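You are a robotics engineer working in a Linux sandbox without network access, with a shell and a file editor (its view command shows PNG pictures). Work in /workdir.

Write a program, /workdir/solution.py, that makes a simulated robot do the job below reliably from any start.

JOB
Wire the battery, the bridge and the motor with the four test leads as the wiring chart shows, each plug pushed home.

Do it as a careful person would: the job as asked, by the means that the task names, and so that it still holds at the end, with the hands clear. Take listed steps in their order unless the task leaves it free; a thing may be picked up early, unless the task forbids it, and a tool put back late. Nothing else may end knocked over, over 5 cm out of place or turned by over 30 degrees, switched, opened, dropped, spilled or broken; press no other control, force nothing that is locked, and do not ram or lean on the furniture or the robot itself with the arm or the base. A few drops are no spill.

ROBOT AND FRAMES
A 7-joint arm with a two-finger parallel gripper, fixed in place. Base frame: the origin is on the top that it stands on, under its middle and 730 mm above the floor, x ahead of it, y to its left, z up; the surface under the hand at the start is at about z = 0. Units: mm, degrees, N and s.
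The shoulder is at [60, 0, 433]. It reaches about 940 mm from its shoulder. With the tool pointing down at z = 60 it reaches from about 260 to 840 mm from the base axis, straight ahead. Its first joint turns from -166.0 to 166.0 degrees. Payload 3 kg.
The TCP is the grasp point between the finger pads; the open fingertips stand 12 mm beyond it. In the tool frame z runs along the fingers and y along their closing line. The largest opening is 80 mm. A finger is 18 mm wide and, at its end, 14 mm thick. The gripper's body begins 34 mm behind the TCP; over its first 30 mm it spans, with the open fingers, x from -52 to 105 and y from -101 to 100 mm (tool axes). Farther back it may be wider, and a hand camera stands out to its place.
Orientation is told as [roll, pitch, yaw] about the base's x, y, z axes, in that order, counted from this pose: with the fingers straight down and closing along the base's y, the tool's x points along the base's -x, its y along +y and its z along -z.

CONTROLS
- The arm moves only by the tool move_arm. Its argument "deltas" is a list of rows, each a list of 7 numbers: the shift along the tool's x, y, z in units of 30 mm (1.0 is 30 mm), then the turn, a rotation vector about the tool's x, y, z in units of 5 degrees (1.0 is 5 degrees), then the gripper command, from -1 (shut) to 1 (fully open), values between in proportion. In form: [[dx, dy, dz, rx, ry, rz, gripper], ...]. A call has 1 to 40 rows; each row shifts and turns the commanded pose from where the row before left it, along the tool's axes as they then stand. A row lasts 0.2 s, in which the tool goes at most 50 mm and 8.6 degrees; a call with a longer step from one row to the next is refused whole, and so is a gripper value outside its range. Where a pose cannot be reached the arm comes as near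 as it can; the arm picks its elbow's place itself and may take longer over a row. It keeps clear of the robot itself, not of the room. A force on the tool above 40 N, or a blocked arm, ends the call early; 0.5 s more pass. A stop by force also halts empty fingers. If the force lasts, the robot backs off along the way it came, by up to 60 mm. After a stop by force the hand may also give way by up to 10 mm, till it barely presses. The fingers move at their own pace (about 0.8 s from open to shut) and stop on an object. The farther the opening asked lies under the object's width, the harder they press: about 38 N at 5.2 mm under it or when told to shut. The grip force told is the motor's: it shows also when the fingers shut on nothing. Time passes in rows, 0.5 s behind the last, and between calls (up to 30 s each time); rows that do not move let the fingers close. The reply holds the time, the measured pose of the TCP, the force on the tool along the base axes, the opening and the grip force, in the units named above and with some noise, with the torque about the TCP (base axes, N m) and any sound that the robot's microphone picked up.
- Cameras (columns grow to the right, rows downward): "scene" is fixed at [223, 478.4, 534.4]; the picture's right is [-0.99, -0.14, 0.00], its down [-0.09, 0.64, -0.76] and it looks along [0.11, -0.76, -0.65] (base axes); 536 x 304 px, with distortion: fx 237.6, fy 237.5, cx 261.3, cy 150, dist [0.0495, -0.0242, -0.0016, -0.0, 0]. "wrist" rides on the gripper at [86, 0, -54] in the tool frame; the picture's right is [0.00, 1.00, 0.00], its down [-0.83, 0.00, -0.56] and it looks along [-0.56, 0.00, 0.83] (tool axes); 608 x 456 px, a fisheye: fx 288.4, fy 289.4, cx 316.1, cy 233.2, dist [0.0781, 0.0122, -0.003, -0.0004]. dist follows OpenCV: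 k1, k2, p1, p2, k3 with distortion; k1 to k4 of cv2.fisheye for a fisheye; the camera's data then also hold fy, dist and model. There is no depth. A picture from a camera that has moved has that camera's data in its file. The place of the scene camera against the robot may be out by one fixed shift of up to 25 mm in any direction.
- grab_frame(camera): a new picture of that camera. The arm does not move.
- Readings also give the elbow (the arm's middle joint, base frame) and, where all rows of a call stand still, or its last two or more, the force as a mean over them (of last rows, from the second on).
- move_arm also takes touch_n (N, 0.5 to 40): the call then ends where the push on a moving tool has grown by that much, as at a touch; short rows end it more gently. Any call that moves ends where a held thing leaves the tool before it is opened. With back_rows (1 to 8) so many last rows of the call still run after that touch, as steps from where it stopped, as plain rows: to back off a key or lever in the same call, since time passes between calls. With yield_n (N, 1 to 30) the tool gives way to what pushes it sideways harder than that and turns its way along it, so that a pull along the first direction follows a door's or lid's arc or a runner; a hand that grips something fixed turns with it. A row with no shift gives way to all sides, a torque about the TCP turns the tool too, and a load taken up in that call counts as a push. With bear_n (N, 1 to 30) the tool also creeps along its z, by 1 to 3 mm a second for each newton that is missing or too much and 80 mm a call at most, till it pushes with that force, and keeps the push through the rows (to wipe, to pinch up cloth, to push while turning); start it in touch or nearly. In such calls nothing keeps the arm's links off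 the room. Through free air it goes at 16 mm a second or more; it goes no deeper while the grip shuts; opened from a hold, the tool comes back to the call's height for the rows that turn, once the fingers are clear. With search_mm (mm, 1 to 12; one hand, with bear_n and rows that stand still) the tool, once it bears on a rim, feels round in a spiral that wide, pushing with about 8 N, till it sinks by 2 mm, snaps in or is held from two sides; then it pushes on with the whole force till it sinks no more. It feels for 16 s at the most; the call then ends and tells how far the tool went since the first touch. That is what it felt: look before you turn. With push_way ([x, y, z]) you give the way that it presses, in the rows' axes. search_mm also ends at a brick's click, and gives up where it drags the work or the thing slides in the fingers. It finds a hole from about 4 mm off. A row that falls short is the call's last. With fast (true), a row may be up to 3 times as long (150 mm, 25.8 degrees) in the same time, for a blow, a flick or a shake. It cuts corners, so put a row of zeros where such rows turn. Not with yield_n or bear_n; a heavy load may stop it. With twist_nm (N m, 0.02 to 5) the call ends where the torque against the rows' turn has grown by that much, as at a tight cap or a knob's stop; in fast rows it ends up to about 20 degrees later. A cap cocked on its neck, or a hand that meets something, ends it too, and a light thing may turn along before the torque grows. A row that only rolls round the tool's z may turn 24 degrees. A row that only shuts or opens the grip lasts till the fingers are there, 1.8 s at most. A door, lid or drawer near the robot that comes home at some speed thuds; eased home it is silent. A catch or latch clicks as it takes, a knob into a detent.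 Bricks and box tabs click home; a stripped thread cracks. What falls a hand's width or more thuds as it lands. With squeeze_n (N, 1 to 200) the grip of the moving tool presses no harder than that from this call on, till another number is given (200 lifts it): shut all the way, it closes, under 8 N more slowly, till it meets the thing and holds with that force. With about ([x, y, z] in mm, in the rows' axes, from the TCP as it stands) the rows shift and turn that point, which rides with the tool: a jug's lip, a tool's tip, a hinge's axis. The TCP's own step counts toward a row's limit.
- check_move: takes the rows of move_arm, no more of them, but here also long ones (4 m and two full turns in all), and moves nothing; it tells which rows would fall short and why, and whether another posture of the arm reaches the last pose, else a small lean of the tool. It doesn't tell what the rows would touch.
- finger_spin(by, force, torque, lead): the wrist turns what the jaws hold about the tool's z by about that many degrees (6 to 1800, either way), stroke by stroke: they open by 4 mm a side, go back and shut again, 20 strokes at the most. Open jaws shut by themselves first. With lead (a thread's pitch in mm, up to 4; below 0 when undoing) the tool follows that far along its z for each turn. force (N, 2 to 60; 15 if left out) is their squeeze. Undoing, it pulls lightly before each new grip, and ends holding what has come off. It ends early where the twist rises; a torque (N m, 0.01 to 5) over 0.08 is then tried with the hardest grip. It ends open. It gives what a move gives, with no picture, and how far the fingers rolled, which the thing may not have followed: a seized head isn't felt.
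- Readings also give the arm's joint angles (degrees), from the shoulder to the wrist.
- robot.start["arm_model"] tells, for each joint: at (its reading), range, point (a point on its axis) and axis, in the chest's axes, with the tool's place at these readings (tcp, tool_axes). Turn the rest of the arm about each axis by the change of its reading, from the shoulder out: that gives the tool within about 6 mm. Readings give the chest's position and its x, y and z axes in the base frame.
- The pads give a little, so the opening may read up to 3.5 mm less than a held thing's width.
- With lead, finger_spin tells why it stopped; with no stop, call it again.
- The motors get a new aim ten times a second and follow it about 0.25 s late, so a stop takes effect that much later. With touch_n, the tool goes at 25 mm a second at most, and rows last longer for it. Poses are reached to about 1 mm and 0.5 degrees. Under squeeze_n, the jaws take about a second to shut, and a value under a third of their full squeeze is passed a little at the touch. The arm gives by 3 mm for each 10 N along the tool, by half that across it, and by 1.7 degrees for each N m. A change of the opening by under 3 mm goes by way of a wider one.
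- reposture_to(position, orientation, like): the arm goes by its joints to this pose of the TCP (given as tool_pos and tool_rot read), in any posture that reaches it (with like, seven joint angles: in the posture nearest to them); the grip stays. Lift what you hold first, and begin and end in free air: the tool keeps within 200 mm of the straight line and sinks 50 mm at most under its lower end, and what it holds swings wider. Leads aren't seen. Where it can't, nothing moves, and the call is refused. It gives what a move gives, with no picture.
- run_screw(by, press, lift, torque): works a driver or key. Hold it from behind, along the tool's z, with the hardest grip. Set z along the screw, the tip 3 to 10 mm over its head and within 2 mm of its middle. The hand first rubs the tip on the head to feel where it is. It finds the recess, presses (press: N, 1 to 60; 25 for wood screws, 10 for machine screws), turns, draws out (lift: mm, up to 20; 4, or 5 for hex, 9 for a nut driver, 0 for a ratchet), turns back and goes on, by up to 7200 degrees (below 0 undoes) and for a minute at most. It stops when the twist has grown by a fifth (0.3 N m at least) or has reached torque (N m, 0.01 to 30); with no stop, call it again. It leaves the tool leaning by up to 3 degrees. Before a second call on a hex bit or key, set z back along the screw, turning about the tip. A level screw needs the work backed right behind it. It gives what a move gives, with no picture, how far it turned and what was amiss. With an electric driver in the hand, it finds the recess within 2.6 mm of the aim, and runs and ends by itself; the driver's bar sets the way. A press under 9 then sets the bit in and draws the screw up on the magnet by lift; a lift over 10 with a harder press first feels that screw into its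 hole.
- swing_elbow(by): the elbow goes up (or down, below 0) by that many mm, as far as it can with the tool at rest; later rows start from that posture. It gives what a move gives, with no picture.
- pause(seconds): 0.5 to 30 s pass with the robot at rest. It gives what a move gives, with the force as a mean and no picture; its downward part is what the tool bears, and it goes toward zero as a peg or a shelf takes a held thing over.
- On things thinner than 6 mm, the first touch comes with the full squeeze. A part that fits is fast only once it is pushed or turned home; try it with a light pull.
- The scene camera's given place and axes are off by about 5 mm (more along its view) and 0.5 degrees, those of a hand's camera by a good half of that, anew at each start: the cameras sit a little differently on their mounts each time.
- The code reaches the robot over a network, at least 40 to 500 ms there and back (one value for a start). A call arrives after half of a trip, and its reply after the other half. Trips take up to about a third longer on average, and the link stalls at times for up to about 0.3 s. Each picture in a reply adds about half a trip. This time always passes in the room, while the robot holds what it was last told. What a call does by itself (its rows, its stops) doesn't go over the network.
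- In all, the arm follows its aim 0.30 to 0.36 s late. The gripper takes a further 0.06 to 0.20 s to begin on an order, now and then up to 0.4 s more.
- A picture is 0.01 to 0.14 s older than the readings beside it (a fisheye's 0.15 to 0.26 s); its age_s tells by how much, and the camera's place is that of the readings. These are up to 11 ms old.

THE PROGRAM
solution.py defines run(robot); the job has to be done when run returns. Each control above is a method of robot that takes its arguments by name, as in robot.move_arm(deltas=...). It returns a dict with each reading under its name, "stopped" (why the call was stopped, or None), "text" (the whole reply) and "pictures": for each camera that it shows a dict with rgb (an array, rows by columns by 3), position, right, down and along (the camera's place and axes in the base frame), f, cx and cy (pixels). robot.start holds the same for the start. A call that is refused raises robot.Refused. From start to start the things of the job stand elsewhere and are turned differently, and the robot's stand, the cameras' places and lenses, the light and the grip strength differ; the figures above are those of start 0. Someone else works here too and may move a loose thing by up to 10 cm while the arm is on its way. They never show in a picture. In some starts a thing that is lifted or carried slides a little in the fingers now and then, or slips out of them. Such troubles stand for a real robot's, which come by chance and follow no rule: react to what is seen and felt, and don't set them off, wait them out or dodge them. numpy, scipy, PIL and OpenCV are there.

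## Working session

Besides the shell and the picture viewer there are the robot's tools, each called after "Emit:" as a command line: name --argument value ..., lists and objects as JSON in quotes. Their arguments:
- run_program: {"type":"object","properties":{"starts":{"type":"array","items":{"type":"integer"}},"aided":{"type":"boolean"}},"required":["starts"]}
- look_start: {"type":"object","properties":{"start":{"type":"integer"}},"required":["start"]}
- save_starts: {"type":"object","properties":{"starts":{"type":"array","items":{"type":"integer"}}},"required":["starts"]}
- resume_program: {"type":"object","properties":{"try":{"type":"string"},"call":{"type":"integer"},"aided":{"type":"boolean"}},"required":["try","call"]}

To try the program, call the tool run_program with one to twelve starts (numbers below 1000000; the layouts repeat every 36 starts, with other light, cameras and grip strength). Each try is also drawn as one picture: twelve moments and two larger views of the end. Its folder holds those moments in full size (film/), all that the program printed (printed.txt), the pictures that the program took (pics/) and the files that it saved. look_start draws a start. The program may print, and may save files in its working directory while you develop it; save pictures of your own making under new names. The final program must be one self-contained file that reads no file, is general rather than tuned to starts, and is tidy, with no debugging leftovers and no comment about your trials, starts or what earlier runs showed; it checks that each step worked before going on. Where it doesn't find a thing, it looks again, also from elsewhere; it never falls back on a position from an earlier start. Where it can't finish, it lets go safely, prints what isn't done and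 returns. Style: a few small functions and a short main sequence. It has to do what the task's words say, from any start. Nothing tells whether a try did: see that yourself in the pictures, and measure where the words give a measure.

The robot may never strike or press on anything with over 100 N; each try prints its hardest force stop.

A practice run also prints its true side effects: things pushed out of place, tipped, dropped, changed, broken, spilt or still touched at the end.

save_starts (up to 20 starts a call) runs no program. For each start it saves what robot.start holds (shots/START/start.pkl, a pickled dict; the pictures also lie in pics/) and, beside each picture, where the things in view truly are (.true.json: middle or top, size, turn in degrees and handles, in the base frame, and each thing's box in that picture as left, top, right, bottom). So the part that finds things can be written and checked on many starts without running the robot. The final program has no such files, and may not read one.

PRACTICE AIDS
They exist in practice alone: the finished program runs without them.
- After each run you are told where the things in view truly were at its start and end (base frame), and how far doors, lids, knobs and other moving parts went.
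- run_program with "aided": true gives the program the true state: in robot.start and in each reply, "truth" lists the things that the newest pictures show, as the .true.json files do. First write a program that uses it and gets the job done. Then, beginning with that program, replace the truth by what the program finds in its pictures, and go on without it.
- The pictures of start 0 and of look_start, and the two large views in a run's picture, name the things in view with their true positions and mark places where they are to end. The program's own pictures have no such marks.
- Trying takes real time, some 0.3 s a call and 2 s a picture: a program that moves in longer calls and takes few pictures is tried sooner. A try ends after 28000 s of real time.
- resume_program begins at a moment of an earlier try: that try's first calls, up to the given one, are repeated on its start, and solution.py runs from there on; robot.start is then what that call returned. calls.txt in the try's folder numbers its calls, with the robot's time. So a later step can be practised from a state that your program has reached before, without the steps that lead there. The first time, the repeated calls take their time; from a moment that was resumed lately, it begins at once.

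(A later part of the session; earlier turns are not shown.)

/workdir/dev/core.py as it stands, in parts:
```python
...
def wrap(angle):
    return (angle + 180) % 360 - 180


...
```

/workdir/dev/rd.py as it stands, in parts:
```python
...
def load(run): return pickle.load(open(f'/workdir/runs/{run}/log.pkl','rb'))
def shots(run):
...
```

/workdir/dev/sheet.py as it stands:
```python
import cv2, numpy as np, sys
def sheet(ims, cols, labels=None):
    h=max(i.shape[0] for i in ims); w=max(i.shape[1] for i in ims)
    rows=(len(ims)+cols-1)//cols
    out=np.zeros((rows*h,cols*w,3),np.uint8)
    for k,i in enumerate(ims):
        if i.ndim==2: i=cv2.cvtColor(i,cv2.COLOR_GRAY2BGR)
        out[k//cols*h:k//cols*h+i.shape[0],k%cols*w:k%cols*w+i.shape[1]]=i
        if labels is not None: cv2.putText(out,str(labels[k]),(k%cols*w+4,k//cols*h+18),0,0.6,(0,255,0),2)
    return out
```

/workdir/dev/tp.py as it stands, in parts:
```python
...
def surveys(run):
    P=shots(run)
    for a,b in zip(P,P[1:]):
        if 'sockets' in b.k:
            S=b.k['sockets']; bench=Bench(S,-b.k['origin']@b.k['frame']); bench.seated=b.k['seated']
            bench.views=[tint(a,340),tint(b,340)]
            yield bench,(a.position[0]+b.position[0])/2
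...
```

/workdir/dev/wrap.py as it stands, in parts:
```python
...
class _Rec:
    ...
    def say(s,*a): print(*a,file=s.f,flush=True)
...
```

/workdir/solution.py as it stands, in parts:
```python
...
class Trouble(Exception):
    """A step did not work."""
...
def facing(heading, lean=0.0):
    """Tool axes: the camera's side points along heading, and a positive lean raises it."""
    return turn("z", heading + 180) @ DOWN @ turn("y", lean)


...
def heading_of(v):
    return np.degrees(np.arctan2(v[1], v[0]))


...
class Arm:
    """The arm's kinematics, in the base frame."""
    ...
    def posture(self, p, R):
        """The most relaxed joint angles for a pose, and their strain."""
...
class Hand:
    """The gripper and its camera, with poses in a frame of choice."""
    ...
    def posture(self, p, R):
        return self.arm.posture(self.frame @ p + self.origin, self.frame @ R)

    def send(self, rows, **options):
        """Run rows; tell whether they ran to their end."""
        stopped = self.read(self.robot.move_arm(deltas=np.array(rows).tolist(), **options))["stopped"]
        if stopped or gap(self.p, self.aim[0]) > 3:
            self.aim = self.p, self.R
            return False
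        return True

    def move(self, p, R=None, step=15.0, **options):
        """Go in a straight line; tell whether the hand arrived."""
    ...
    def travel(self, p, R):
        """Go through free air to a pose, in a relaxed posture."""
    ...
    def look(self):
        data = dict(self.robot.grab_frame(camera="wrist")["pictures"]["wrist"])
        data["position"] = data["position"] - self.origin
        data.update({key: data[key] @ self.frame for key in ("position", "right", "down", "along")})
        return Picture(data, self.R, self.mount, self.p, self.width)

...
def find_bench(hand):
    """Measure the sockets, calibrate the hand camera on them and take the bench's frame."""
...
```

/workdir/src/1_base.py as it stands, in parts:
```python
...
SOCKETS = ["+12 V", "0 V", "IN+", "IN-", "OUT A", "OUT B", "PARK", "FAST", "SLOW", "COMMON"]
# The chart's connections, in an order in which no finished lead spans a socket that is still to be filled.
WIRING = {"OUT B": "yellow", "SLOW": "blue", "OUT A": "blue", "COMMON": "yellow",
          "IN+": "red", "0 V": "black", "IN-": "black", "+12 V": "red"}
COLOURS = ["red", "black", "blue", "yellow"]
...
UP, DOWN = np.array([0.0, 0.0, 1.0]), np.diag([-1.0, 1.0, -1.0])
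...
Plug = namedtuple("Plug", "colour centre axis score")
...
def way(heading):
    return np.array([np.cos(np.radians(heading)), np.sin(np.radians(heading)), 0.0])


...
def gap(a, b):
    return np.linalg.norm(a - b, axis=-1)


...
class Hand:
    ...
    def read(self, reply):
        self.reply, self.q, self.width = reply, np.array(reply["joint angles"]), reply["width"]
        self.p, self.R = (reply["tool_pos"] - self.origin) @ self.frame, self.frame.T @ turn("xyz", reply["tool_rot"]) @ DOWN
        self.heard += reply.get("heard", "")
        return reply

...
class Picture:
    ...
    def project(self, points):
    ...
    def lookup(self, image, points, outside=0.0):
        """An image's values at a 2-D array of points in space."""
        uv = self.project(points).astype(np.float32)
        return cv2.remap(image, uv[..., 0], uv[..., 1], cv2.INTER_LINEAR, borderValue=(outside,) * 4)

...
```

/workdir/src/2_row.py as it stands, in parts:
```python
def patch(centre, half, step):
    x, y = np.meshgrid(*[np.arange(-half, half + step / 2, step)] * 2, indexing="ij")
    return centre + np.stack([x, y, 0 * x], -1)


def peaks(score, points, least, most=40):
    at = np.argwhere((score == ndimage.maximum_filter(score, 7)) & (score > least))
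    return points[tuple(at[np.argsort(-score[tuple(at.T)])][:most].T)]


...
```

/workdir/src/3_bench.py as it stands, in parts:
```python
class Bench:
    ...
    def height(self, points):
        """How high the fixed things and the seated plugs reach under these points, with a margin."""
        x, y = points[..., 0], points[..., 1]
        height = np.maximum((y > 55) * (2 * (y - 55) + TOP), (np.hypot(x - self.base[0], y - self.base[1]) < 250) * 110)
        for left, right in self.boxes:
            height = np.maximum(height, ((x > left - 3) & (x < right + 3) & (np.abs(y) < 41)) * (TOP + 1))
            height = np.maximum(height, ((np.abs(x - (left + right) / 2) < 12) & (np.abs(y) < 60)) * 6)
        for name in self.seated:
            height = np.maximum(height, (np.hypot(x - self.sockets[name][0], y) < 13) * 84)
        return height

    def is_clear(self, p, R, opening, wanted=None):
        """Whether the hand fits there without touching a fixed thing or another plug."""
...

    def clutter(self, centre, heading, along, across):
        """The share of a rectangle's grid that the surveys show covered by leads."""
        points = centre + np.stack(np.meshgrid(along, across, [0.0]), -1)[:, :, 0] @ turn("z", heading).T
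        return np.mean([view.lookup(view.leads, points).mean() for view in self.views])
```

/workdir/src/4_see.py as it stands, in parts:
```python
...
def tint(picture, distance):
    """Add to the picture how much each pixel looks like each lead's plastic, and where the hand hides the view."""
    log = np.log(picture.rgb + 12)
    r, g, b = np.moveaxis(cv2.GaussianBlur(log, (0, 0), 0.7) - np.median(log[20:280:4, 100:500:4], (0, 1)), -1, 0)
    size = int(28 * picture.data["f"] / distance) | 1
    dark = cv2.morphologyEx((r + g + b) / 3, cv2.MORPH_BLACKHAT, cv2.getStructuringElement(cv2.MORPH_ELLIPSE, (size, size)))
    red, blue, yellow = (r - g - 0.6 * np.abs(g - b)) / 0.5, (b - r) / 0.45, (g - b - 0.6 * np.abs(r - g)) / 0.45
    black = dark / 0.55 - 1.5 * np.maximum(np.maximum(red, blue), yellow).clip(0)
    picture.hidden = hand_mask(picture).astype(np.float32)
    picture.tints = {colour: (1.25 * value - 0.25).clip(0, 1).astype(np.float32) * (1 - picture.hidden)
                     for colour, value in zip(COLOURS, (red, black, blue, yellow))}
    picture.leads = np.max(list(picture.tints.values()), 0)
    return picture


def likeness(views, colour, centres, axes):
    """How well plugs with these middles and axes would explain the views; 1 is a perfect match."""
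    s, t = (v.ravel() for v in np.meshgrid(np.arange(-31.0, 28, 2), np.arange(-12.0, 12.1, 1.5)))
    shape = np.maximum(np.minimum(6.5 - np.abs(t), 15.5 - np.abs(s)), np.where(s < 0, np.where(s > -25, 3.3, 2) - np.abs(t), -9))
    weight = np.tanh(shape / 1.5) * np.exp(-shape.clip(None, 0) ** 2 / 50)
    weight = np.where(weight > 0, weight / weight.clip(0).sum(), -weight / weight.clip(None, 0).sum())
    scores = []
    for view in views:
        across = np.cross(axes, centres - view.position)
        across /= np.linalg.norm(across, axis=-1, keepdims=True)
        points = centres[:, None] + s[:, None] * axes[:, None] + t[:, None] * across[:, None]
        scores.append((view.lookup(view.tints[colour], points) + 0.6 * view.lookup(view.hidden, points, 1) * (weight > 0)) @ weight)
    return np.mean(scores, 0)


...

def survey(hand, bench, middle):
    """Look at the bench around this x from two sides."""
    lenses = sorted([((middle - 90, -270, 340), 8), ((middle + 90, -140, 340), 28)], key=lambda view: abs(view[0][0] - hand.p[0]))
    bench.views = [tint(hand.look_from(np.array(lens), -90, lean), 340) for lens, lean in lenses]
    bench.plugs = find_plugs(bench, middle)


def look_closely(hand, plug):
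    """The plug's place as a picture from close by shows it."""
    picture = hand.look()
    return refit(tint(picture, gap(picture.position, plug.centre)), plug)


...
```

```bash
cd /workdir; grep -n -B3 -A9 "^insert" runs/009_start19/trace.txt | cut -c1-420; cd dev; python -c "
from rd import *
for run in ('009_start19','009_start0'):
  for p in shots(run):
    t=[(t['name'][:3],t['centre'],t['tilt']) for t in p.truth if 'plug' in t['name'] and t['tilt']<30]
    if t and p.i<110: print(run,p.i,t)
"
```

```text
50-44 82.6 move5  [372.2,-516.0,88.4] [0.1,-45.0,0.2] F[0.1,-0.1,-0.3] w11.3/30 q[-69,44,4,111,86,38,-144]  
51-45 grab_frame {'camera': 'wrist'} taken
52-46 89.6 move32 {'touch_n': 18} [372.5,-516.1,65.5] [0.0,-44.8,0.2] F[1.4,-1.6,-3.4] w11.3/30 q[-69,48,5,109,87,37,-146] stopped in row 30: the force on the tool changed by as much as was ask {'stopped in row 30': "the force on the tool changed by as much as was asked; the commanded pose now lies on the row's line, as far along as the tool got"}
53:insert OUT B depth 0.6 
54-47 92.3 move5 {'bear_n': 20,'search_mm': 6,'push_way': [0.7071067811865476,0.0,0.7071067811865475]} [372.1,-516.5,63.4] [0.5,-45.9,0.9] F[-0.4,0.0,1.1] w11.3/30 q[-70,48,4,109,86,39,-146] stopped in row 5: it sank and bears again,or is held from two sides;  {'mean force': [-2.08, 2.79, 10.02], 'the tool went since the first touch': [-0.3, 0.0, -2.0], 'heard': 'snap', 'stopped in row 5': 'it sank and bears again, o
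55-search -1.5 snap clock: 92.3
56-tool_pos: [372.1, -516.5, 63.4]
57-tool_rot: [0.5, -45.9, 0.9]
58-wrist_force: [-0.4, 0.0, 1.1]
59-mean force: [-2.08, 2.79, 10.02]
60-ft_torque: [-0.05, 0.13, 0.0]
61-width: 11.3
62-gripper_force: 30.1
--
94-67 125.2 move5  [374.6,-714.4,88.2] [-0.1,-45.2,0.3] F[0.1,-1.0,-0.2] w11.5/30 q[-78,71,8,63,52,48,-113]  
95-68 grab_frame {'camera': 'wrist'} taken
96-69 132.8 move32 {'touch_n': 18} [373.4,-714.3,64.1] [0.1,-45.5,0.4] F[1.0,2.2,0.8] w11.5/30 q[-78,75,9,59,52,48,-114] stopped in row 32: the force on the tool changed by as much as was ask {'heard': 'snap', 'stopped in row 32': "the force on the tool changed by as much as was asked; the commanded pose now lies on the row's line, as far along as the tool got"}
97:insert SLOW depth 0.4 snap
98-70 grab_frame {'camera': 'wrist'} taken
99-71 134.5 move2  [373.5,-714.2,64.2] [-0.3,-45.1,0.2] F[0.8,-0.3,0.8] w22.2/0 q[-78,74,9,60,52,47,-114]  {'mean force': [0.06, 0.2, 0.09]}
100-72 136.7 move7  [339.4,-714.3,99.4] [-0.3,-45.1,0.1] F[0.4,-0.2,1.1] w22.2/0 q[-81,67,8,68,52,48,-116]  
101-73 138.2 move4  [340.4,-712.7,159.5] [-0.3,-45.1,0.1] F[-0.1,-0.1,-0.4] w22.2/0 q[-81,59,8,74,52,49,-114]  
102-== OUT A
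103-74 140.2 repo  [318.5,-697.9,205.7] [10.6,-12.9,5.9] F[0.0,-0.2,0.1] w22.2/0 q[-74,57,2,62,14,69,-86]  
104-75 142.1 repo  [294.9,-682.0,252.0] [-0.1,27.9,-0.1] F[0.3,0.5,0.4] w22.2/0 q[-63,51,-3,68,-24,75,-56]  
105-76 grab_frame {'camera': 'wrist'} taken
106-77 145.3 repo  [191.1,-502.0,274.4] [0.0,7.9,0.2] F[0.2,-0.1,-0.3] w22.2/0 q[-72,10,-2,132,-11,42,-66]  
--
192-146 269.0 move5  [374.4,-473.1,87.6] [0.0,-45.0,-9.6] F[-0.1,-0.2,-0.5] w10.9/30 q[-64,40,3,119,106,34,-153]  
193-147 grab_frame {'camera': 'wrist'} taken
194-148 274.3 move32 {'touch_n': 18} [374.7,-472.1,78.8] [0.0,-45.7,-9.5] F[0.0,0.8,5.4] w10.9/30 q[-64,42,3,119,108,35,-154] stopped in row 22: the force on the tool changed by as much as was ask {'stopped in row 22': "the force on the tool changed by as much as was asked; the commanded pose now lies on the row's line, as far along as the tool got"}
195:insert OUT A depth 14.1 
196-149 291.3 move5 {'bear_n': 20,'search_mm': 6,'push_way': [0.7071067811865475,0.0,0.7071067811865474]} [375.4,-470.0,77.1] [-0.3,-44.9,-11.6] F[-4.5,-1.6,8.4] w10.9/31 q[-62,42,2,119,111,34,-155]  {'mean force': [0.19, -0.05, 7.78], 'the tool went since the first touch': [0.7, 2.1, -1.6]}
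197-search 12.4  clock: 291.3
198-tool_pos: [375.4, -470.0, 77.1]
199-tool_rot: [-0.3, -44.9, -11.6]
200-wrist_force: [-4.5, -1.6, 8.4]
201-mean force: [0.19, -0.05, 7.78]
202-ft_torque: [-0.11, 0.09, -0.02]
203-width: 10.9
204-gripper_force: 30.8
009_start19 45 [('yel', [382.0, -516.0, 78.0], 4)]
009_start19 48 [('yel', [382.0, -516.0, 53.0], 5)]
009_start19 54 [('yel', [383.0, -516.0, 54.0], 1)]
009_start19 56 [('yel', [383.0, -516.0, 54.0], 1)]
009_start19 58 [('yel', [383.0, -516.0, 54.0], 1)]
009_start19 62 [('yel', [383.0, -516.0, 54.0], 1)]
009_start19 68 [('blu', [385.0, -714.0, 78.0], 0), ('yel', [383.0, -516.0, 54.0], 1)]
009_start19 70 [('blu', [383.0, -714.0, 54.0], 1), ('yel', [383.0, -516.0, 54.0], 1)]
009_start19 76 [('blu', [383.0, -713.0, 55.0], 2), ('yel', [383.0, -516.0, 54.0], 1)]
009_start19 78 [('blu', [383.0, -713.0, 55.0], 2), ('yel', [383.0, -516.0, 54.0], 1)]
009_start19 80 [('blu', [383.0, -713.0, 55.0], 2), ('yel', [383.0, -516.0, 54.0], 1)]
009_start19 84 [('blu', [383.0, -713.0, 55.0], 2), ('yel', [383.0, -516.0, 54.0], 1)]
009_start19 93 [('blu', [383.0, -713.0, 56.0], 1), ('yel', [383.0, -516.0, 54.0], 1)]
009_start19 97 [('blu', [383.0, -713.0, 56.0], 1), ('yel', [383.0, -516.0, 54.0], 1)]
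009_start19 99 [('blu', [383.0, -713.0, 56.0], 1), ('yel', [383.0, -516.0, 54.0], 1)]
009_start19 101 [('blu', [383.0, -713.0, 56.0], 1), ('yel', [383.0, -516.0, 54.0], 1)]
009_start19 105 [('blu', [383.0, -713.0, 56.0], 1), ('yel', [383.0, -516.0, 54.0], 1)]
009_start0 41 [('yel', [516.0, 382.0, 77.0], 0)]
009_start0 43 [('yel', [516.0, 383.0, 53.0], 0)]
009_start0 49 [('yel', [516.0, 383.0, 53.0], 0)]
009_start0 51 [('yel', [516.0, 383.0, 53.0], 0)]
009_start0 53 [('yel', [516.0, 383.0, 53.0], 0)]
009_start0 57 [('yel', [516.0, 383.0, 53.0], 0)]
009_start0 62 [('blu', [712.0, 382.0, 78.0], 1), ('yel', [516.0, 383.0, 53.0], 0)]
009_start0 64 [('blu', [714.0, 383.0, 53.0], 0), ('yel', [516.0, 383.0, 53.0], 0)]
009_start0 70 [('blu', [714.0, 383.0, 53.0], 0), ('yel', [516.0, 383.0, 53.0], 0)]
009_start0 72 [('blu', [714.0, 383.0, 53.0], 0), ('yel', [516.0, 383.0, 53.0], 0)]
009_start0 74 [('blu', [714.0, 383.0, 53.0], 0), ('yel', [516.0, 383.0, 53.0], 0)]
009_start0 78 [('blu', [714.0, 383.0, 53.0], 0), ('yel', [516.0, 383.0, 53.0], 0)]
009_start0 88 [('blu', [714.0, 383.0, 53.0], 0), ('yel', [516.0, 383.0, 53.0], 0)]
009_start0 92 [('blu', [714.0, 383.0, 53.0], 0), ('yel', [516.0, 383.0, 53.0], 0)]
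009_start0 105 [('blu', [714.0, 383.0, 53.0], 0), ('yel', [516.0, 383.0, 53.0], 0)]
009_start0 107 [('blu', [714.0, 383.0, 53.0], 0), ('yel', [516.0, 383.0, 53.0], 0)]
009_start0 109 [('blu', [714.0, 383.0, 53.0], 0), ('yel', [516.0, 383.0, 53.0], 0)]
```

```bash
cd /workdir/src; python - <<'E'
import re
s=open('1_base.py').read()
s=s.replace('''# The chart's connections, in an order in which no finished lead spans a socket that is still to be filled.
WIRING = {"OUT B": "yellow", "SLOW": "blue", "OUT A": "blue", "COMMON": "yellow",
          "IN+": "red", "0 V": "black", "IN-": "black", "+12 V": "red"}''','''WIRING = {"SLOW": "blue", "OUT A": "blue", "OUT B": "yellow", "COMMON": "yellow",
          "IN+": "red", "+12 V": "red", "IN-": "black", "0 V": "black"}''')
open('1_base.py','w').write(s)

s=open('4_see.py').read()
a=s.index('def likeness'); b=s.index('def survey')
s=s[:a]+'''def outline():
    """Places along and across a plug, and their weights: positive on its body and tail, negative around them."""
    s, t = (v.ravel() for v in np.meshgrid(np.arange(-31.0, 28, 2), np.arange(-12.0, 12.1, 1.5)))
    inside = np.maximum(np.minimum(6.5 - np.abs(t), 15.5 - np.abs(s)), np.where(s < 0, np.where(s > -25, 3.3, 2) - np.abs(t), -9))
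    weight = np.tanh(inside / 1.5) * np.exp(-inside.clip(None, 0) ** 2 / 50)
    return np.array([s ** 0, s, s * s, t, s * t]), np.where(weight > 0, weight / weight.clip(0).sum(), -weight / weight.clip(None, 0).sum())


TERMS, WEIGHTS = outline()


def likeness(views, colour, centres, axes):
    """How well plugs with these middles and axes would explain the views; 1 is a perfect match."""
    s, t = np.array([[-20, -20, 0, 0, 20, 20], [-8, 8, -8, 8, -8, 8]])
    spread = np.linalg.pinv(np.array([s ** 0, s, s * s, t, s * t])).T @ np.eye(5)
    scores = []
    for view in views:
        across = np.cross(axes, centres - view.position)
        across /= np.linalg.norm(across, axis=-1, keepdims=True)
        corners = view.project(centres[:, None] + s[:, None] * axes[:, None] + t[:, None] * across[:, None])
        u, v = (np.moveaxis(corners, -1, 0) @ spread.T @ TERMS).astype(np.float32)
        shown, hidden = (cv2.remap(image, u, v, cv2.INTER_LINEAR, borderValue=edge) for image, edge in ((view.tints[colour], 0), (view.hidden, 1)))
        scores.append(shown @ WEIGHTS + 0.6 * hidden @ WEIGHTS.clip(0))
    return np.mean(scores, 0)


def fit_plug(views, colour, centres, axes, spread):
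    """Refine the best of these guesses; spread is how far to search along x, y, z and in the axis's x, y, z."""
    random = np.random.default_rng(0)
    for shrink in (1, 1, 0.6, 0.6, 0.35, 0.35, 0.2, 0.1, 0):
        axes = axes / np.linalg.norm(axes, axis=1, keepdims=True)
        score = likeness(views, colour, centres, axes)
        plug = Plug(colour, centres[score.argmax()], axes[score.argmax()], score.max())
        steps = random.normal(size=(50, 6)) * (random.random((50, 6)) < 0.6) * spread * shrink
        steps[0] = 0
        centres, axes = np.maximum(plug.centre + steps[:, :3], [-np.inf, -np.inf, 6]), plug.axis + steps[:, 3:]
    return plug


def plug_at(views, colour, point):
    """The plug that best explains the views near this point; it is taken to lie flat unless they speak against it."""
    ways = np.array([way(heading) + rise * UP for heading in range(0, 360, 15) for rise in (0, -0.6, 0.6)] + [-UP + [0.1, 0, 0]])
    plug = fit_plug(views, colour, np.tile(point, (len(ways), 1)), ways, [3, 3, 3, 0.15, 0.15, 0.15])
    plug = max(plug, fit_plug(views, colour, plug.centre[None], -plug.axis[None], [2, 2, 1, 0.1, 0.1, 0.1]), key=lambda fit: fit.score)
    flat = fit_plug(views, colour, plug.centre[None] * [1, 1, 0] + 6 * UP, plug.axis[None] * [1, 1, 0], [1.5, 1.5, 0, 0.07, 0.07, 0])
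    return flat if plug.centre[2] < 14 and flat.score > plug.score - 0.04 else plug


def find_plugs(bench, middle):
    """The loose plugs that both views show, each where the colours of both agree on a thick body."""
    grid = np.array([patch(np.array([middle, -170, z]), 330, 2)[:, 40:-45] for z in range(6, 67, 10)], np.float32)
    sheet = grid.reshape(-1, *grid.shape[2:])
    hidden = [view.lookup(view.hidden, sheet, 1).reshape(grid.shape[:3]) for view in bench.views]
    tints = [view.lookup(np.dstack(list(view.tints.values())), sheet).reshape(*grid.shape[:3], 4) for view in bench.views]
    free = (grid[..., 2] > bench.height(grid[0]) - 20) & (np.minimum(*hidden) < 0.5) & ((np.maximum(*hidden) < 0.5) | (grid[..., 2] < 10))
    plugs = []
    for k, colour in enumerate(COLOURS):
        thick = ndimage.gaussian_filter(np.minimum(tints[0][..., k] + hidden[0], tints[1][..., k] + hidden[1]), (0, 2, 2)) * free
        found = [plug_at(bench.views, colour, point) for point in peaks(thick, grid, 0.4, 8)]
        taken = [socket + rise * UP for socket in bench.sockets.values() for rise in (0, 15)]
        room = 2 - sum(WIRING[name] == colour for name in bench.seated)
        for plug in sorted(found, key=lambda fit: -fit.score):
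            if plug.score > 0.45 and room > 0 and gap(np.array(taken), plug.centre).min() > 11:
                plugs.append(plug)
                taken.append(plug.centre)
                room -= 1
    return plugs


'''+s[b:]
s=s.replace("spread = np.linalg.pinv(np.array([s ** 0, s, s * s, t, s * t])).T @ np.eye(5)","blend = np.linalg.pinv(np.array([s ** 0, s, s * s, t, s * t])) @ TERMS").replace("@ spread.T @ TERMS)","@ blend)")
open('4_see.py','w').write(s)
E
cd ../dev; python tp.py 009_start19 009_start0
```

```text
009_start19
   17
   2.8
   red [ 252. -224.    6.] 0.92 e[-0.7 -0.4  0. ] d-0 tilt0/0
   red [ 257. -183.    6.] 0.92 e[-0.3  0.3  0. ] d-1 tilt0/0
   bla [ 173. -131.    6.] 0.90 e[-0.1 -0.3  0. ] d1 tilt0/0
   bla [176. -90.   6.] 0.90 e[0.2 0.5 0. ] d0 tilt0/0
   blu [ 344. -252.    6.] 0.93 e[-0.6 -0.   0. ] d0 tilt0/0
   blu [ 331. -211.    6.] 0.92 e[-0.5  0.5  0. ] d0 tilt0/1
   yel [ 269. -122.    6.] 0.90 e[ 0.4 -0.4  0. ] d0 tilt0/0
   yel [289. -85.   6.] 0.89 e[ 0.3 -0.4  0. ] d0 tilt0/0
009_start19
   76
   2.3
   red [ 252. -224.    6.] 0.92 e[-0.8 -0.6  0. ] d-0 tilt0/0
   red [ 257. -183.    6.] 0.92 e[-0.3  0.2  0. ] d-0 tilt0/0
   bla [ 173. -131.    6.] 0.90 e[-0.4 -0.5  0. ] d1 tilt0/0
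   bla [176. -90.   6.] 0.89 e[-0.5  0.3  0. ] d0 tilt0/0
   blu [ 328. -185.    6.] 0.93 e[-0.9 -0.4  0. ] d180 tilt0/0
   yel [258. -44.   6.] 0.89 e[ 0.3 -0.5  0. ] d-1 tilt0/-1
009_start19
   119
   2.3
   red [ 252. -224.    6.] 0.93 e[-1.  -0.3  0. ] d-1 tilt0/0
   red [ 257. -183.    6.] 0.93 e[-0.4  0.6  0. ] d-1 tilt0/0
   bla [ 173. -131.    6.] 0.89 e[-0.9 -0.   0. ] d0 tilt0/0
   bla [176. -90.   6.] 0.90 e[-0.4  1.1  0. ] d0 tilt0/0
   blu [ 335. -204.    6.] 0.87 e[ 0.4 -0.2  0. ] d-179 tilt0/0
   yel [258. -44.   6.] 0.89 e[ 0.5 -0.8  0. ] d-0 tilt0/-1
009_start19
   186
   2.0
   red [ 252. -224.    6.] 0.91 e[-0.6 -0.3  0. ] d-0 tilt0/0
   red [ 257. -183.    6.] 0.91 e[-0.1  0.4  0. ] d-1 tilt0/0
   bla [ 173. -131.    6.] 0.88 e[ 0.1 -0.2  0. ] d0 tilt0/0
   bla [176. -90.   6.] 0.90 e[-0.2  0.8  0. ] d0 tilt0/0
   blu [ 430. -211.    6.] 0.75 e[ 0.9 -0.6  0. ] d-179 tilt0/0
   yel [258. -44.   6.] 0.87 e[ 0.3 -0.9  0. ] d1 tilt0/-1
009_start0
   14
   2.2
   red [ 107. -238.    6.] 0.91 e[-1.7 -1.1  0. ] d-1 tilt0/0
   red [ 125. -201.    6.] 0.91 e[-1.7 -0.1  0. ] d-1 tilt0/0
   bla [ 241. -170.    6.] 0.88 e[-1.3  0.3  0. ] d1 tilt0/0
   bla [ 248. -129.    6.] 0.90 e[-0.2  0.4  0. ] d1 tilt0/0
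   blu [ 366. -212.    6.] 0.92 e[-0.2  0.2  0. ] d-0 tilt0/0
   blu [ 377. -172.    6.] 0.92 e[ 0.5 -0.3  0. ] d-0 tilt0/0
   yel [ 369. -121.    6.] 0.92 e[0.3 0.1 0. ] d-1 tilt0/0
   yel [383. -82.   6.] 0.91 e[ 0.7 -0.4  0. ] d-1 tilt0/0
009_start0
   70
   2.2
   red [ 107. -238.    6.] 0.90 e[-2.2 -1.9  0. ] d-1 tilt0/0
   red [ 125. -201.    6.] 0.90 e[-1.9 -0.8  0. ] d-1 tilt0/0
   bla [ 241. -170.    6.] 0.88 e[-1.4 -0.4  0. ] d1 tilt0/0
   bla [ 248. -129.    6.] 0.90 e[-0.5 -0.1  0. ] d1 tilt0/0
   blu [ 369. -160.    6.] 0.92 e[ 0.9 -1.1  0. ] d179 tilt0/0
   yel [374. -20.   6.] 0.80 e[-2.3  2.7  4. ] d2 tilt11/0
009_start0
   116
   2.4
   red [ 107. -238.    6.] 0.90 e[-1.6 -1.4  0. ] d-1 tilt0/0
   red [ 125. -201.    6.] 0.90 e[-1.9 -0.3  0. ] d-1 tilt0/0
   bla [ 241. -170.    6.] 0.88 e[-1.3  0.   0. ] d1 tilt0/0
   bla [ 248. -129.    6.] 0.91 e[-1.   0.2  0. ] d1 tilt0/0
   blu [ 306. -220.    8.] 0.90 e[-1.9  0.9 -2. ] d90 tilt0/7
   yel [374. -20.   6.] 0.79 e[-3.3  2.2  5.1] d2 tilt12/0
009_start0
   149
   2.2
   red [ 107. -238.    6.] 0.89 e[-0.9 -0.8  0. ] d-1 tilt0/0
   red [ 125. -201.    6.] 0.88 e[-1.   0.1  0. ] d-1 tilt0/0
   bla [ 241. -170.    6.] 0.88 e[-0.5  0.3  0. ] d1 tilt0/0
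   bla [ 248. -129.    6.] 0.90 e[-0.4  0.4  0. ] d0 tilt0/0
   blu [ 298. -221.    8.] 0.89 e[-2.7 -2.5 -2. ] d90 tilt0/7
   yel [374. -19.   6.] 0.79 e[-4.2  2.1  6.4] d3 tilt11/0
```

```bash
cd /workdir/src; cat > 5_act.py <<'E'


def leaning_grip(plug, skew=0):
    """The pose and opening for the grip that can stand a lying plug up; shutting takes out the skew."""
    R = facing(heading_of(plug.axis) + skew, 45)
    return (plug.centre - 6 * plug.axis - 2.8 * R[:, 2]) * [1, 1, 0] + 16.5 * UP, R, 26 + 0.35 * abs(skew)


def upright_grip(plug, flip, skew, lean, along):
    """The pose and opening for a grip from above."""
    R = facing(heading_of(plug.axis) + flip + skew, lean)
    reach = 12 * R[2, 2] - 9 * abs(R[2, 0])
    return plug.centre + along * plug.axis - 8 * R[:, 2] * [1, 1, 0] - (reach + 1.5) * UP, R, 24 + 0.3 * abs(skew)


def crowding(bench, plug, p, R, opening):
    """How much of the place where the fingertips land is covered by leads."""
    tips = (p + 4 * R[:, 2]) * [1, 1, 0] + (plug.centre[2] - 4) * UP
    return bench.clutter(tips, heading_of(R[:, 0]), np.arange(-10, 11, 2), np.outer([-1, 1], np.arange(0, 13, 2) + opening / 2 + 2).ravel())


def plan_pick(hand, bench, plug, wanted):
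    """The cost and the skew of the best leaning grip on a plug that lies so."""
    best = (np.inf, None)
    for skew in (0, -12, 12, -24, 24) if plug.centre[2] < 11 and abs(plug.axis[2]) < 0.2 else ():
        grip = leaning_grip(plug, skew)
        cost = abs(skew) / 15 + 10 * crowding(bench, plug, *grip)
        if cost < min(best[0], 4) and bench.is_clear(*grip, wanted):
            strain = hand.posture(*grip[:2])[1]
            best = min(best, (cost + strain, skew)) if strain < 3.5 else best
    return best


def free_place(hand, bench, plug, tail, lengths):
    """A clear place where the plug, with its lead trailing toward tail, would lie ready for the leaning grip."""
    options = []
    for length, heading in product(lengths, range(-180, 180, 8)):
        centre = tail * [1, 1, 0] + length * way(heading) + 6 * UP
        if -380 < centre[1] < -130:
            clutter = bench.clutter(centre, heading, np.arange(-45, 40, 3), np.arange(-36, 37, 3), plug.colour)
            options.append((100 * clutter + gap(centre, plug.centre) / 200 + max(0, 200 + centre[1]) / 30, Plug(plug.colour, centre, way(heading), 1)))
    best = (np.inf, None)
    for cost, place in sorted(options, key=lambda option: option[0]):
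        if cost + 1 < best[0] and bench.is_clear(*leaning_grip(place), plug):
            strain = hand.posture(*leaning_grip(place)[:2])[1]
            best = (cost + strain, place) if cost + strain < best[0] and strain < 3 else best
    if best[1] is None:
        raise Trouble("there is no free place for the plug")
    return best[1]


def plan_shift(hand, bench, plug, place):
    """The cost and the manner of the best grip from above for laying the plug at its place."""
    manners = product((0, 180), (0, -25, 25), (0, -20, 20, 40), (0, -7, 7))
    options = [(8 * crowding(bench, plug, *upright_grip(plug, *manner)) + np.abs(manner[1:]) @ [1 / 15, 1 / 20, 1 / 20], manner) for manner in manners]
    best = (np.inf, None)
    for cost, manner in sorted(options):
        grips = [upright_grip(plug, *manner), upright_grip(place, manner[0], 0, *manner[2:])]
        if cost < best[0] and all(bench.is_clear(*grip, plug) for grip in grips):
            (q0, strain0), (q1, strain1) = [hand.posture(*grip[:2]) for grip in grips]
            cost += (strain0 + strain1) / 2 + abs(q1[6] - q0[6]) / 100
            best = (cost, manner) if cost < best[0] else best
    return best


def take(hand, bench, plug, grip):
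    """Look at the plug from close by, and grip it as grip(plug) says."""
    p, R, opening = grip(plug)
    hand.travel(p + 90 * UP - 45 * R[:, 2] * [1, 1, 0], R)
    hand.grip(opening)
    seen = look_closely(hand, plug)
    say('close', np.round(seen.centre - plug.centre, 1), round(heading_of(seen.axis) - heading_of(plug.axis)), round(seen.score, 2))
    p, R, opening = grip(seen)
    if gap(seen.centre, plug.centre) > 6 or seen.axis @ plug.axis < 0.97:
        raise Trouble("the plug has moved")
    if not hand.move(p + 25 * UP, R) or (not hand.move(p, step=2.5, touch_n=5) and hand.p[2] > p[2] + 3.5):
        raise Trouble("something is in the fingers' way")
    hand.grip(0)
    if not 8 < hand.width < 13:
        raise Trouble("the fingers did not close on the plug")
    return seen


def check_hold(hand):
    if hand.width < 8:
        raise Trouble("the plug slipped out")


def lift(hand, height):
    hand.move(hand.aim[0] * [1, 1, 0] + height * UP, step=20)
    check_hold(hand)


def lay_down(hand, p, R, axis):
    """Bring the held plug down pin first, so that its lead trails behind it, and let go."""
    hand.travel(p * [1, 1, 0] - 30 * axis + 90 * UP, R)
    hand.move(p - 8 * axis + 14 * UP)
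    hand.move(p + UP, step=2.5, touch_n=4)
    hand.grip(26)
    hand.move(hand.aim[0] + 90 * UP)


def shift(hand, bench, plugs):
    """Lay one of these plugs where the leaning grip can take it."""
    anchors = [bench.sockets[name] for name in bench.seated if WIRING[name] == plugs[0].colour]
    plans = []
    for plug in plugs:
        tail, lengths = (anchors[0], range(200, 281, 20)) if anchors else (plug.centre - 130 * plug.axis, range(130, 271, 20))
        place = free_place(hand, bench, plug, tail, lengths)
        plans.append((*plan_shift(hand, bench, plug, place), plug, place))
    cost, manner, plug, place = min(plans, key=lambda plan: plan[0] + gap(plan[2].centre, plan[3].centre) / 100)
    say('shift', np.round(plug.centre), round(heading_of(plug.axis)), '->', place.centre.round(), round(heading_of(place.axis)), manner, cost)
    if manner is None:
        raise Trouble(f"no {plug.colour} plug can be reached")
    take(hand, bench, plug, lambda seen: upright_grip(seen, *manner))
    hand.look()
    lift(hand, 90)
    lay_down(hand, *upright_grip(place, manner[0], 0, *manner[2:])[:2], place.axis)


def seat_pose(hand, bench, socket, held):
    """The hand's pose when the held plug is home; held is the middle of its body in the tool's axes."""
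    seat = bench.sockets[socket] + 15 * UP
    options = [(hand.posture(seat - R @ held, R)[1] + abs(heading + 90) / 40, heading) for heading in range(-130, -49, 10)
               for R in [facing(heading, -45)] if bench.is_clear(seat - R @ held - 4 * UP, R, 20)]
    R = facing(min(options, default=(0, -90))[1], -45)
    return seat - R @ held, R


def lay_out(hand, bench, plug, socket, p, R):
    """Lift the whole lead by the held plug, and let its other end down in the open in front of the socket."""
    place = free_place(hand, bench, plug._replace(centre=bench.sockets[socket] - [0, 250, 0]), bench.sockets[socket], [250])
    say('lay out', place.centre.round())
    lift(hand, 220)
    hand.travel(place.centre * [1, 1, 0] + 400 * UP, R)
    check_hold(hand)
    hand.robot.grab_frame(camera="scene")
    hand.move(place.centre * [1, 1, 0] + 300 * UP)
    hand.robot.grab_frame(camera="scene")
    hand.move(p + 90 * UP + 50 * place.axis)
    hand.robot.grab_frame(camera="scene")


def plug_in(hand, bench, socket, p, R):
    """Push the held plug home, and draw the hand back."""
    hand.travel(p + 75 * UP - 45 * R[:, 2] * [1, 1, 0], R)
    hand.move(p + 60 * UP)
    hand.move(p + 22 * UP, step=8)
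    error = (hand.p - hand.aim[0]) * [1, 1, 0]
    p = p - error
    hand.move(p + 20 * UP)
    hand.look()
    check_hold(hand)
    hand.heard = ""
    hand.move(p - 10 * UP, step=1, touch_n=22)
    say('insert', socket, 'depth', round(hand.p[2] - p[2], 1), hand.heard, 'error', error.round(1))
    if "snap" not in hand.heard:
        hand.look()
        hand.send([[0, 0, 0, 0, 0, 0, -1]] * 5, bear_n=22, search_mm=6, push_way=(-UP @ R).tolist())
        say('search', round(hand.p[2] - p[2], 1), hand.heard)
    hand.look()
    if "snap" not in hand.heard:
        raise Trouble("the plug did not go home")
    hand.grip(22)
    bench.seated.add(socket)
    hand.move(hand.p - 50 * R[:, 2], step=8)
    hand.look()
    hand.move(hand.aim[0] + 60 * UP)
    hand.robot.grab_frame(camera="scene")


def work_on(hand, bench, socket):
    """Look at the bench, and either put a plug into the socket or lay one ready for that."""
    colour = WIRING[socket]
    survey(hand, bench, 150 if colour in ("red", "black") else 370)
    plugs = [plug for plug in bench.plugs if plug.colour == colour]
    say('plugs', *[f"{t.colour[:3]}{np.round(t.centre).astype(int)}{heading_of(t.axis):.0f}/{t.score:.2f}" for t in bench.plugs])
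    if not plugs:
        raise Trouble(f"no loose {colour} plug was seen")
    (cost, skew), plug = min(((plan_pick(hand, bench, plug, plug), plug) for plug in plugs), key=lambda plan: plan[0][0])
    if skew is None:
        return shift(hand, bench, plugs)
    say('pick', plug.centre.round(), round(heading_of(plug.axis)), skew, round(cost, 1))
    plug = take(hand, bench, plug, lambda seen: leaning_grip(seen, skew))
    held = (8 * way(heading_of(hand.R[:, 0])) + (6 - hand.p[2]) * UP) @ hand.R
    hand.look()
    p, R = seat_pose(hand, bench, socket, held)
    if any(WIRING[name] == colour for name in bench.seated):
        lift(hand, 120)
    else:
        lay_out(hand, bench, plug, socket, p, R)
    plug_in(hand, bench, socket, p, R)


def let_go(hand, bench, socket):
    """Lay a plug that is still held on the bench, and raise the open hand."""
    if hand.opening == 0 and hand.width > 8 and hand.p[2] > 30:
        hand.move(hand.p * [1, 1, 0] + 130 * UP)
        anchors = [name for name in bench.seated if WIRING[name] == WIRING[socket]] + [socket]
        place = free_place(hand, bench, Plug(WIRING[socket], hand.p, UP, 1), bench.sockets[anchors[0]], range(200, 281, 20))
        lay_down(hand, *leaning_grip(place)[:2], place.axis)
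    hand.grip(26)
    hand.move(hand.p * [1, 1, 0] + max(150, hand.p[2]) * UP)


def run(robot):
    hand = Hand(robot)
    bench = find_bench(hand)
    fails = 0
    for socket in WIRING:
        for attempt in range(4):
            try:
                say('==', socket)
                work_on(hand, bench, socket)
                if socket in bench.seated:
                    break
            except Trouble as trouble:
                say('TROUBLE', trouble)
                fails += 1
                let_go(hand, bench, socket)
        if fails > 6:
            break
    hand.grip(80)
    survey(hand, bench, 150)
    survey(hand, bench, 370)
    print(len(bench.seated), fails)
E
python - <<'E'
s=open('3_bench.py').read()
s=s.replace('''def clutter(self, centre, heading, along, across):
        """The share of a rectangle's grid that the surveys show covered by leads."""''','''def clutter(self, centre, heading, along, across, but=None):
        """The share of a rectangle's grid that the surveys show covered by leads, but for those of one colour."""''')
s=s.replace('''return np.mean([view.lookup(view.leads, points).mean() for view in self.views])''','''return np.mean([np.max([view.lookup(view.tints[colour], points) for colour in COLOURS if colour != but], 0) for view in self.views])''')
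open('3_bench.py','w').write(s)
s=open('4_see.py').read()
s=s.replace("    picture.leads = np.max(list(picture.tints.values()), 0)\n","")
open('4_see.py','w').write(s)
E
cat > stub.py <<'E'


_look = Hand.look
def _look2(hand):
    picture = _look(hand)
    hand.robot.log[-1][1].update(origin=hand.origin, frame=hand.frame, mount=hand.mount)
    return picture
Hand.look = _look2
_find = find_plugs
def find_plugs(bench, middle):
    ROBOT[0].log[-1][1].update(sockets=np.array(list(bench.sockets.values())), seated=set(bench.seated))
    return _find(bench, middle)
ROBOT = []
_run0 = run
def run(robot):
    ROBOT[:] = [robot]
    _run0(robot)
E
cat > ../dev/build.sh <<'E'
cd /workdir/src; cat [0-9]_*.py stub.py ../dev/wrap.py > ../solution.py; python -m py_compile ../solution.py
E
sh ../dev/build.sh; cd ../dev; cat > t2.py <<'E'
from tp import *
class Fake(Hand):
    def __init__(s,run):
        log=load(run); s.arm=Arm(log[0][2]); k=[k for n,k,r in log if 'sockets' in k][0]; s.origin,s.frame=k['origin'],k['frame']
if __name__=='__main__':
  for run in sys.argv[1:]:
    hand=Fake(run); bench,mid=next(surveys(run)); bench.plugs=find_plugs(bench,mid)
    for p in bench.plugs:
        t=time.time(); a=plan_pick(hand,bench,p,p); t1=time.time(); pl=free_place(hand,bench,p,p.centre-130*p.axis,range(130,271,20)); t2=time.time(); b=plan_shift(hand,bench,p,pl); t3=time.time()
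        print(p.colour,p.centre.round(),round(heading_of(p.axis)),a,pl.centre.round(),round(heading_of(pl.axis)),b,np.round([t1-t,t2-t1,t3-t2],1))
E
python t2.py 009_start0 009_start19
```

```text
Traceback (most recent call last):
  File "/workdir/dev/t2.py", line 9, in <module>
    t=time.time(); a=plan_pick(hand,bench,p,p); t1=time.time(); pl=free_place(hand,bench,p,p.centre-130*p.axis,range(130,271,20)); t2=time.time(); b=plan_shift(hand,bench,p,pl); t3=time.time()
                                                                   ~~~~~~~~~~^^^^^^^^^^^^^^^^^^^^^^^^^^^^^^^^^^^^^^^^^^^^^^^^^^^^
  File "<string>", line 558, in free_place
lib.Trouble: there is no free place for the plug
```

```bash
cd /workdir/dev; cat > t2.py <<'E'
from tp import *
class Fake(Hand):
    def __init__(s,run):
        log=load(run); s.arm=Arm(log[0][2]); k=[k for n,k,r in log if 'sockets' in k][0]; s.origin,s.frame=k['origin'],k['frame']
if __name__=='__main__':
  for run in sys.argv[1:]:
    hand=Fake(run); bench,mid=next(surveys(run)); bench.plugs=find_plugs(bench,mid)
    for p in bench.plugs:
        t=time.time(); a=plan_pick(hand,bench,p,p); t1=time.time()
        try: pl=free_place(hand,bench,p,p.centre-130*p.axis,range(130,271,20))
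        except Trouble: print(p.colour,p.centre.round(),round(heading_of(p.axis)),a,'no place',[(round(hand.posture(*leaning_grip(p,s)[:2])[1],1),bench.is_clear(*leaning_grip(p,s),p)) for s in (-24,-12,0,12,24)]); continue
        t2=time.time(); b=plan_shift(hand,bench,p,pl); t3=time.time()
        print(p.colour,p.centre.round(),round(heading_of(p.axis)),a,pl.centre.round(),round(heading_of(pl.axis)),b,np.round([t1-t,t2-t1,t3-t2],1))
E
python t2.py 009_start0 009_start19 | sed 's/np.float64//g'
```

```text
red [ 105. -238.    6.] -27 (inf, None) no place [((0.5), np.False_), ((0.8), np.False_), ((1.0), np.False_), ((1.3), np.False_), ((1.8), np.False_)]
red [ 123. -200.    6.] -27 ((1.4435682033038293), -12) [ 272. -197.    6.] -12 ((0.6282161751092332), (180, 0, 0, 0)) [0.  0.7 0.5]
black [ 248. -128.    6.] -10 (inf, None) [ 257. -204.    6.] -36 ((0.1495619844804461), (180, 0, 0, 0)) [0.  0.3 0.2]
black [ 240. -169.    6.] -10 ((1.7404635584302572), -12) [ 226. -208.    6.] -28 ((0.14451592881914035), (180, 0, 0, 0)) [0.1 0.3 0.2]
blue [ 376. -172.    6.] 166 ((0.05111444708078109), 0) [ 392. -273.    6.] -148 ((0.4349527715002279), (180, 0, 0, 0)) [0.1 0.4 0.5]
blue [ 366. -213.    6.] 166 ((0.020171800583632916), 0) [ 363. -263.    6.] -172 ((0.2270398171869791), (180, 0, 0, 0)) [0.  0.4 0.2]
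yellow [ 368. -121.    6.] 160 ((0.8770599085536308), -12) [ 269. -229.    6.] -164 ((0.45393433529636845), (180, 0, 0, 0)) [0.  0.3 0.4]
yellow [382. -81.   6.] 160 (inf, None) [ 294. -218.    6.] -156 ((2.7736225457407766), (180, -25, 0, -7)) [0.  0.2 0.5]
red [ 252. -224.    6.] -6 ((2.6975151505875394), -24) [ 216. -300.    6.] -44 ((0.2666063622371722), (0, 0, 0, 0)) [0.1 0.3 0.2]
red [ 256. -183.    6.] -7 ((2.051069714197553), -12) [ 221. -258.    6.] -44 ((0.3186840958116787), (0, 0, 0, 0)) [0.1 0.2 0.2]
black [176. -90.   6.] -4 (inf, None) [ 161. -280.    6.] -60 ((0.3291643611033126), (180, 0, 0, 0)) [0.  0.2 0.2]
black [ 173. -131.    6.] -4 (inf, None) [ 208. -283.    6.] -44 ((0.1961659993631467), (0, 0, 0, 0)) [0.  0.2 0.2]
blue [ 345. -252.    6.] -161 ((0.15603588455256331), 0) [ 368. -293.    6.] -140 ((0.2737245639609676), (0, 0, 0, 0)) [0.  0.3 0.3]
blue [ 332. -211.    6.] -160 ((0.10057248746339817), 0) [ 359. -307.    6.] -124 ((0.4553856592633454), (0, 0, 0, 0)) [0.1 0.4 0.7]
yellow [ 268. -122.    6.] 151 ((0.05669608624608837), 0) [ 252. -294.    6.] -140 ((0.6768594516800478), (180, 0, 0, 0)) [0.1 0.4 0.6]
yellow [289. -85.   6.] 151 ((0.8460726063678203), 12) [ 275. -289.    6.] -132 ((1.169804796861127), (180, 0, 0, -7)) [0.  0.3 0.3]
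```

```bash
cd /workdir/src; sed -i 's/y - self.base\[1\]) < 250) \* 110/y - self.base[1]) < 160) * 300/' 3_bench.py; sed -i 's/if -380 < centre\[1\] < -130:/if -380 < centre[1] < -130 and gap(centre, bench.base) > 320:/' 5_act.py; sh ../dev/build.sh
```

```text
(no output)
```

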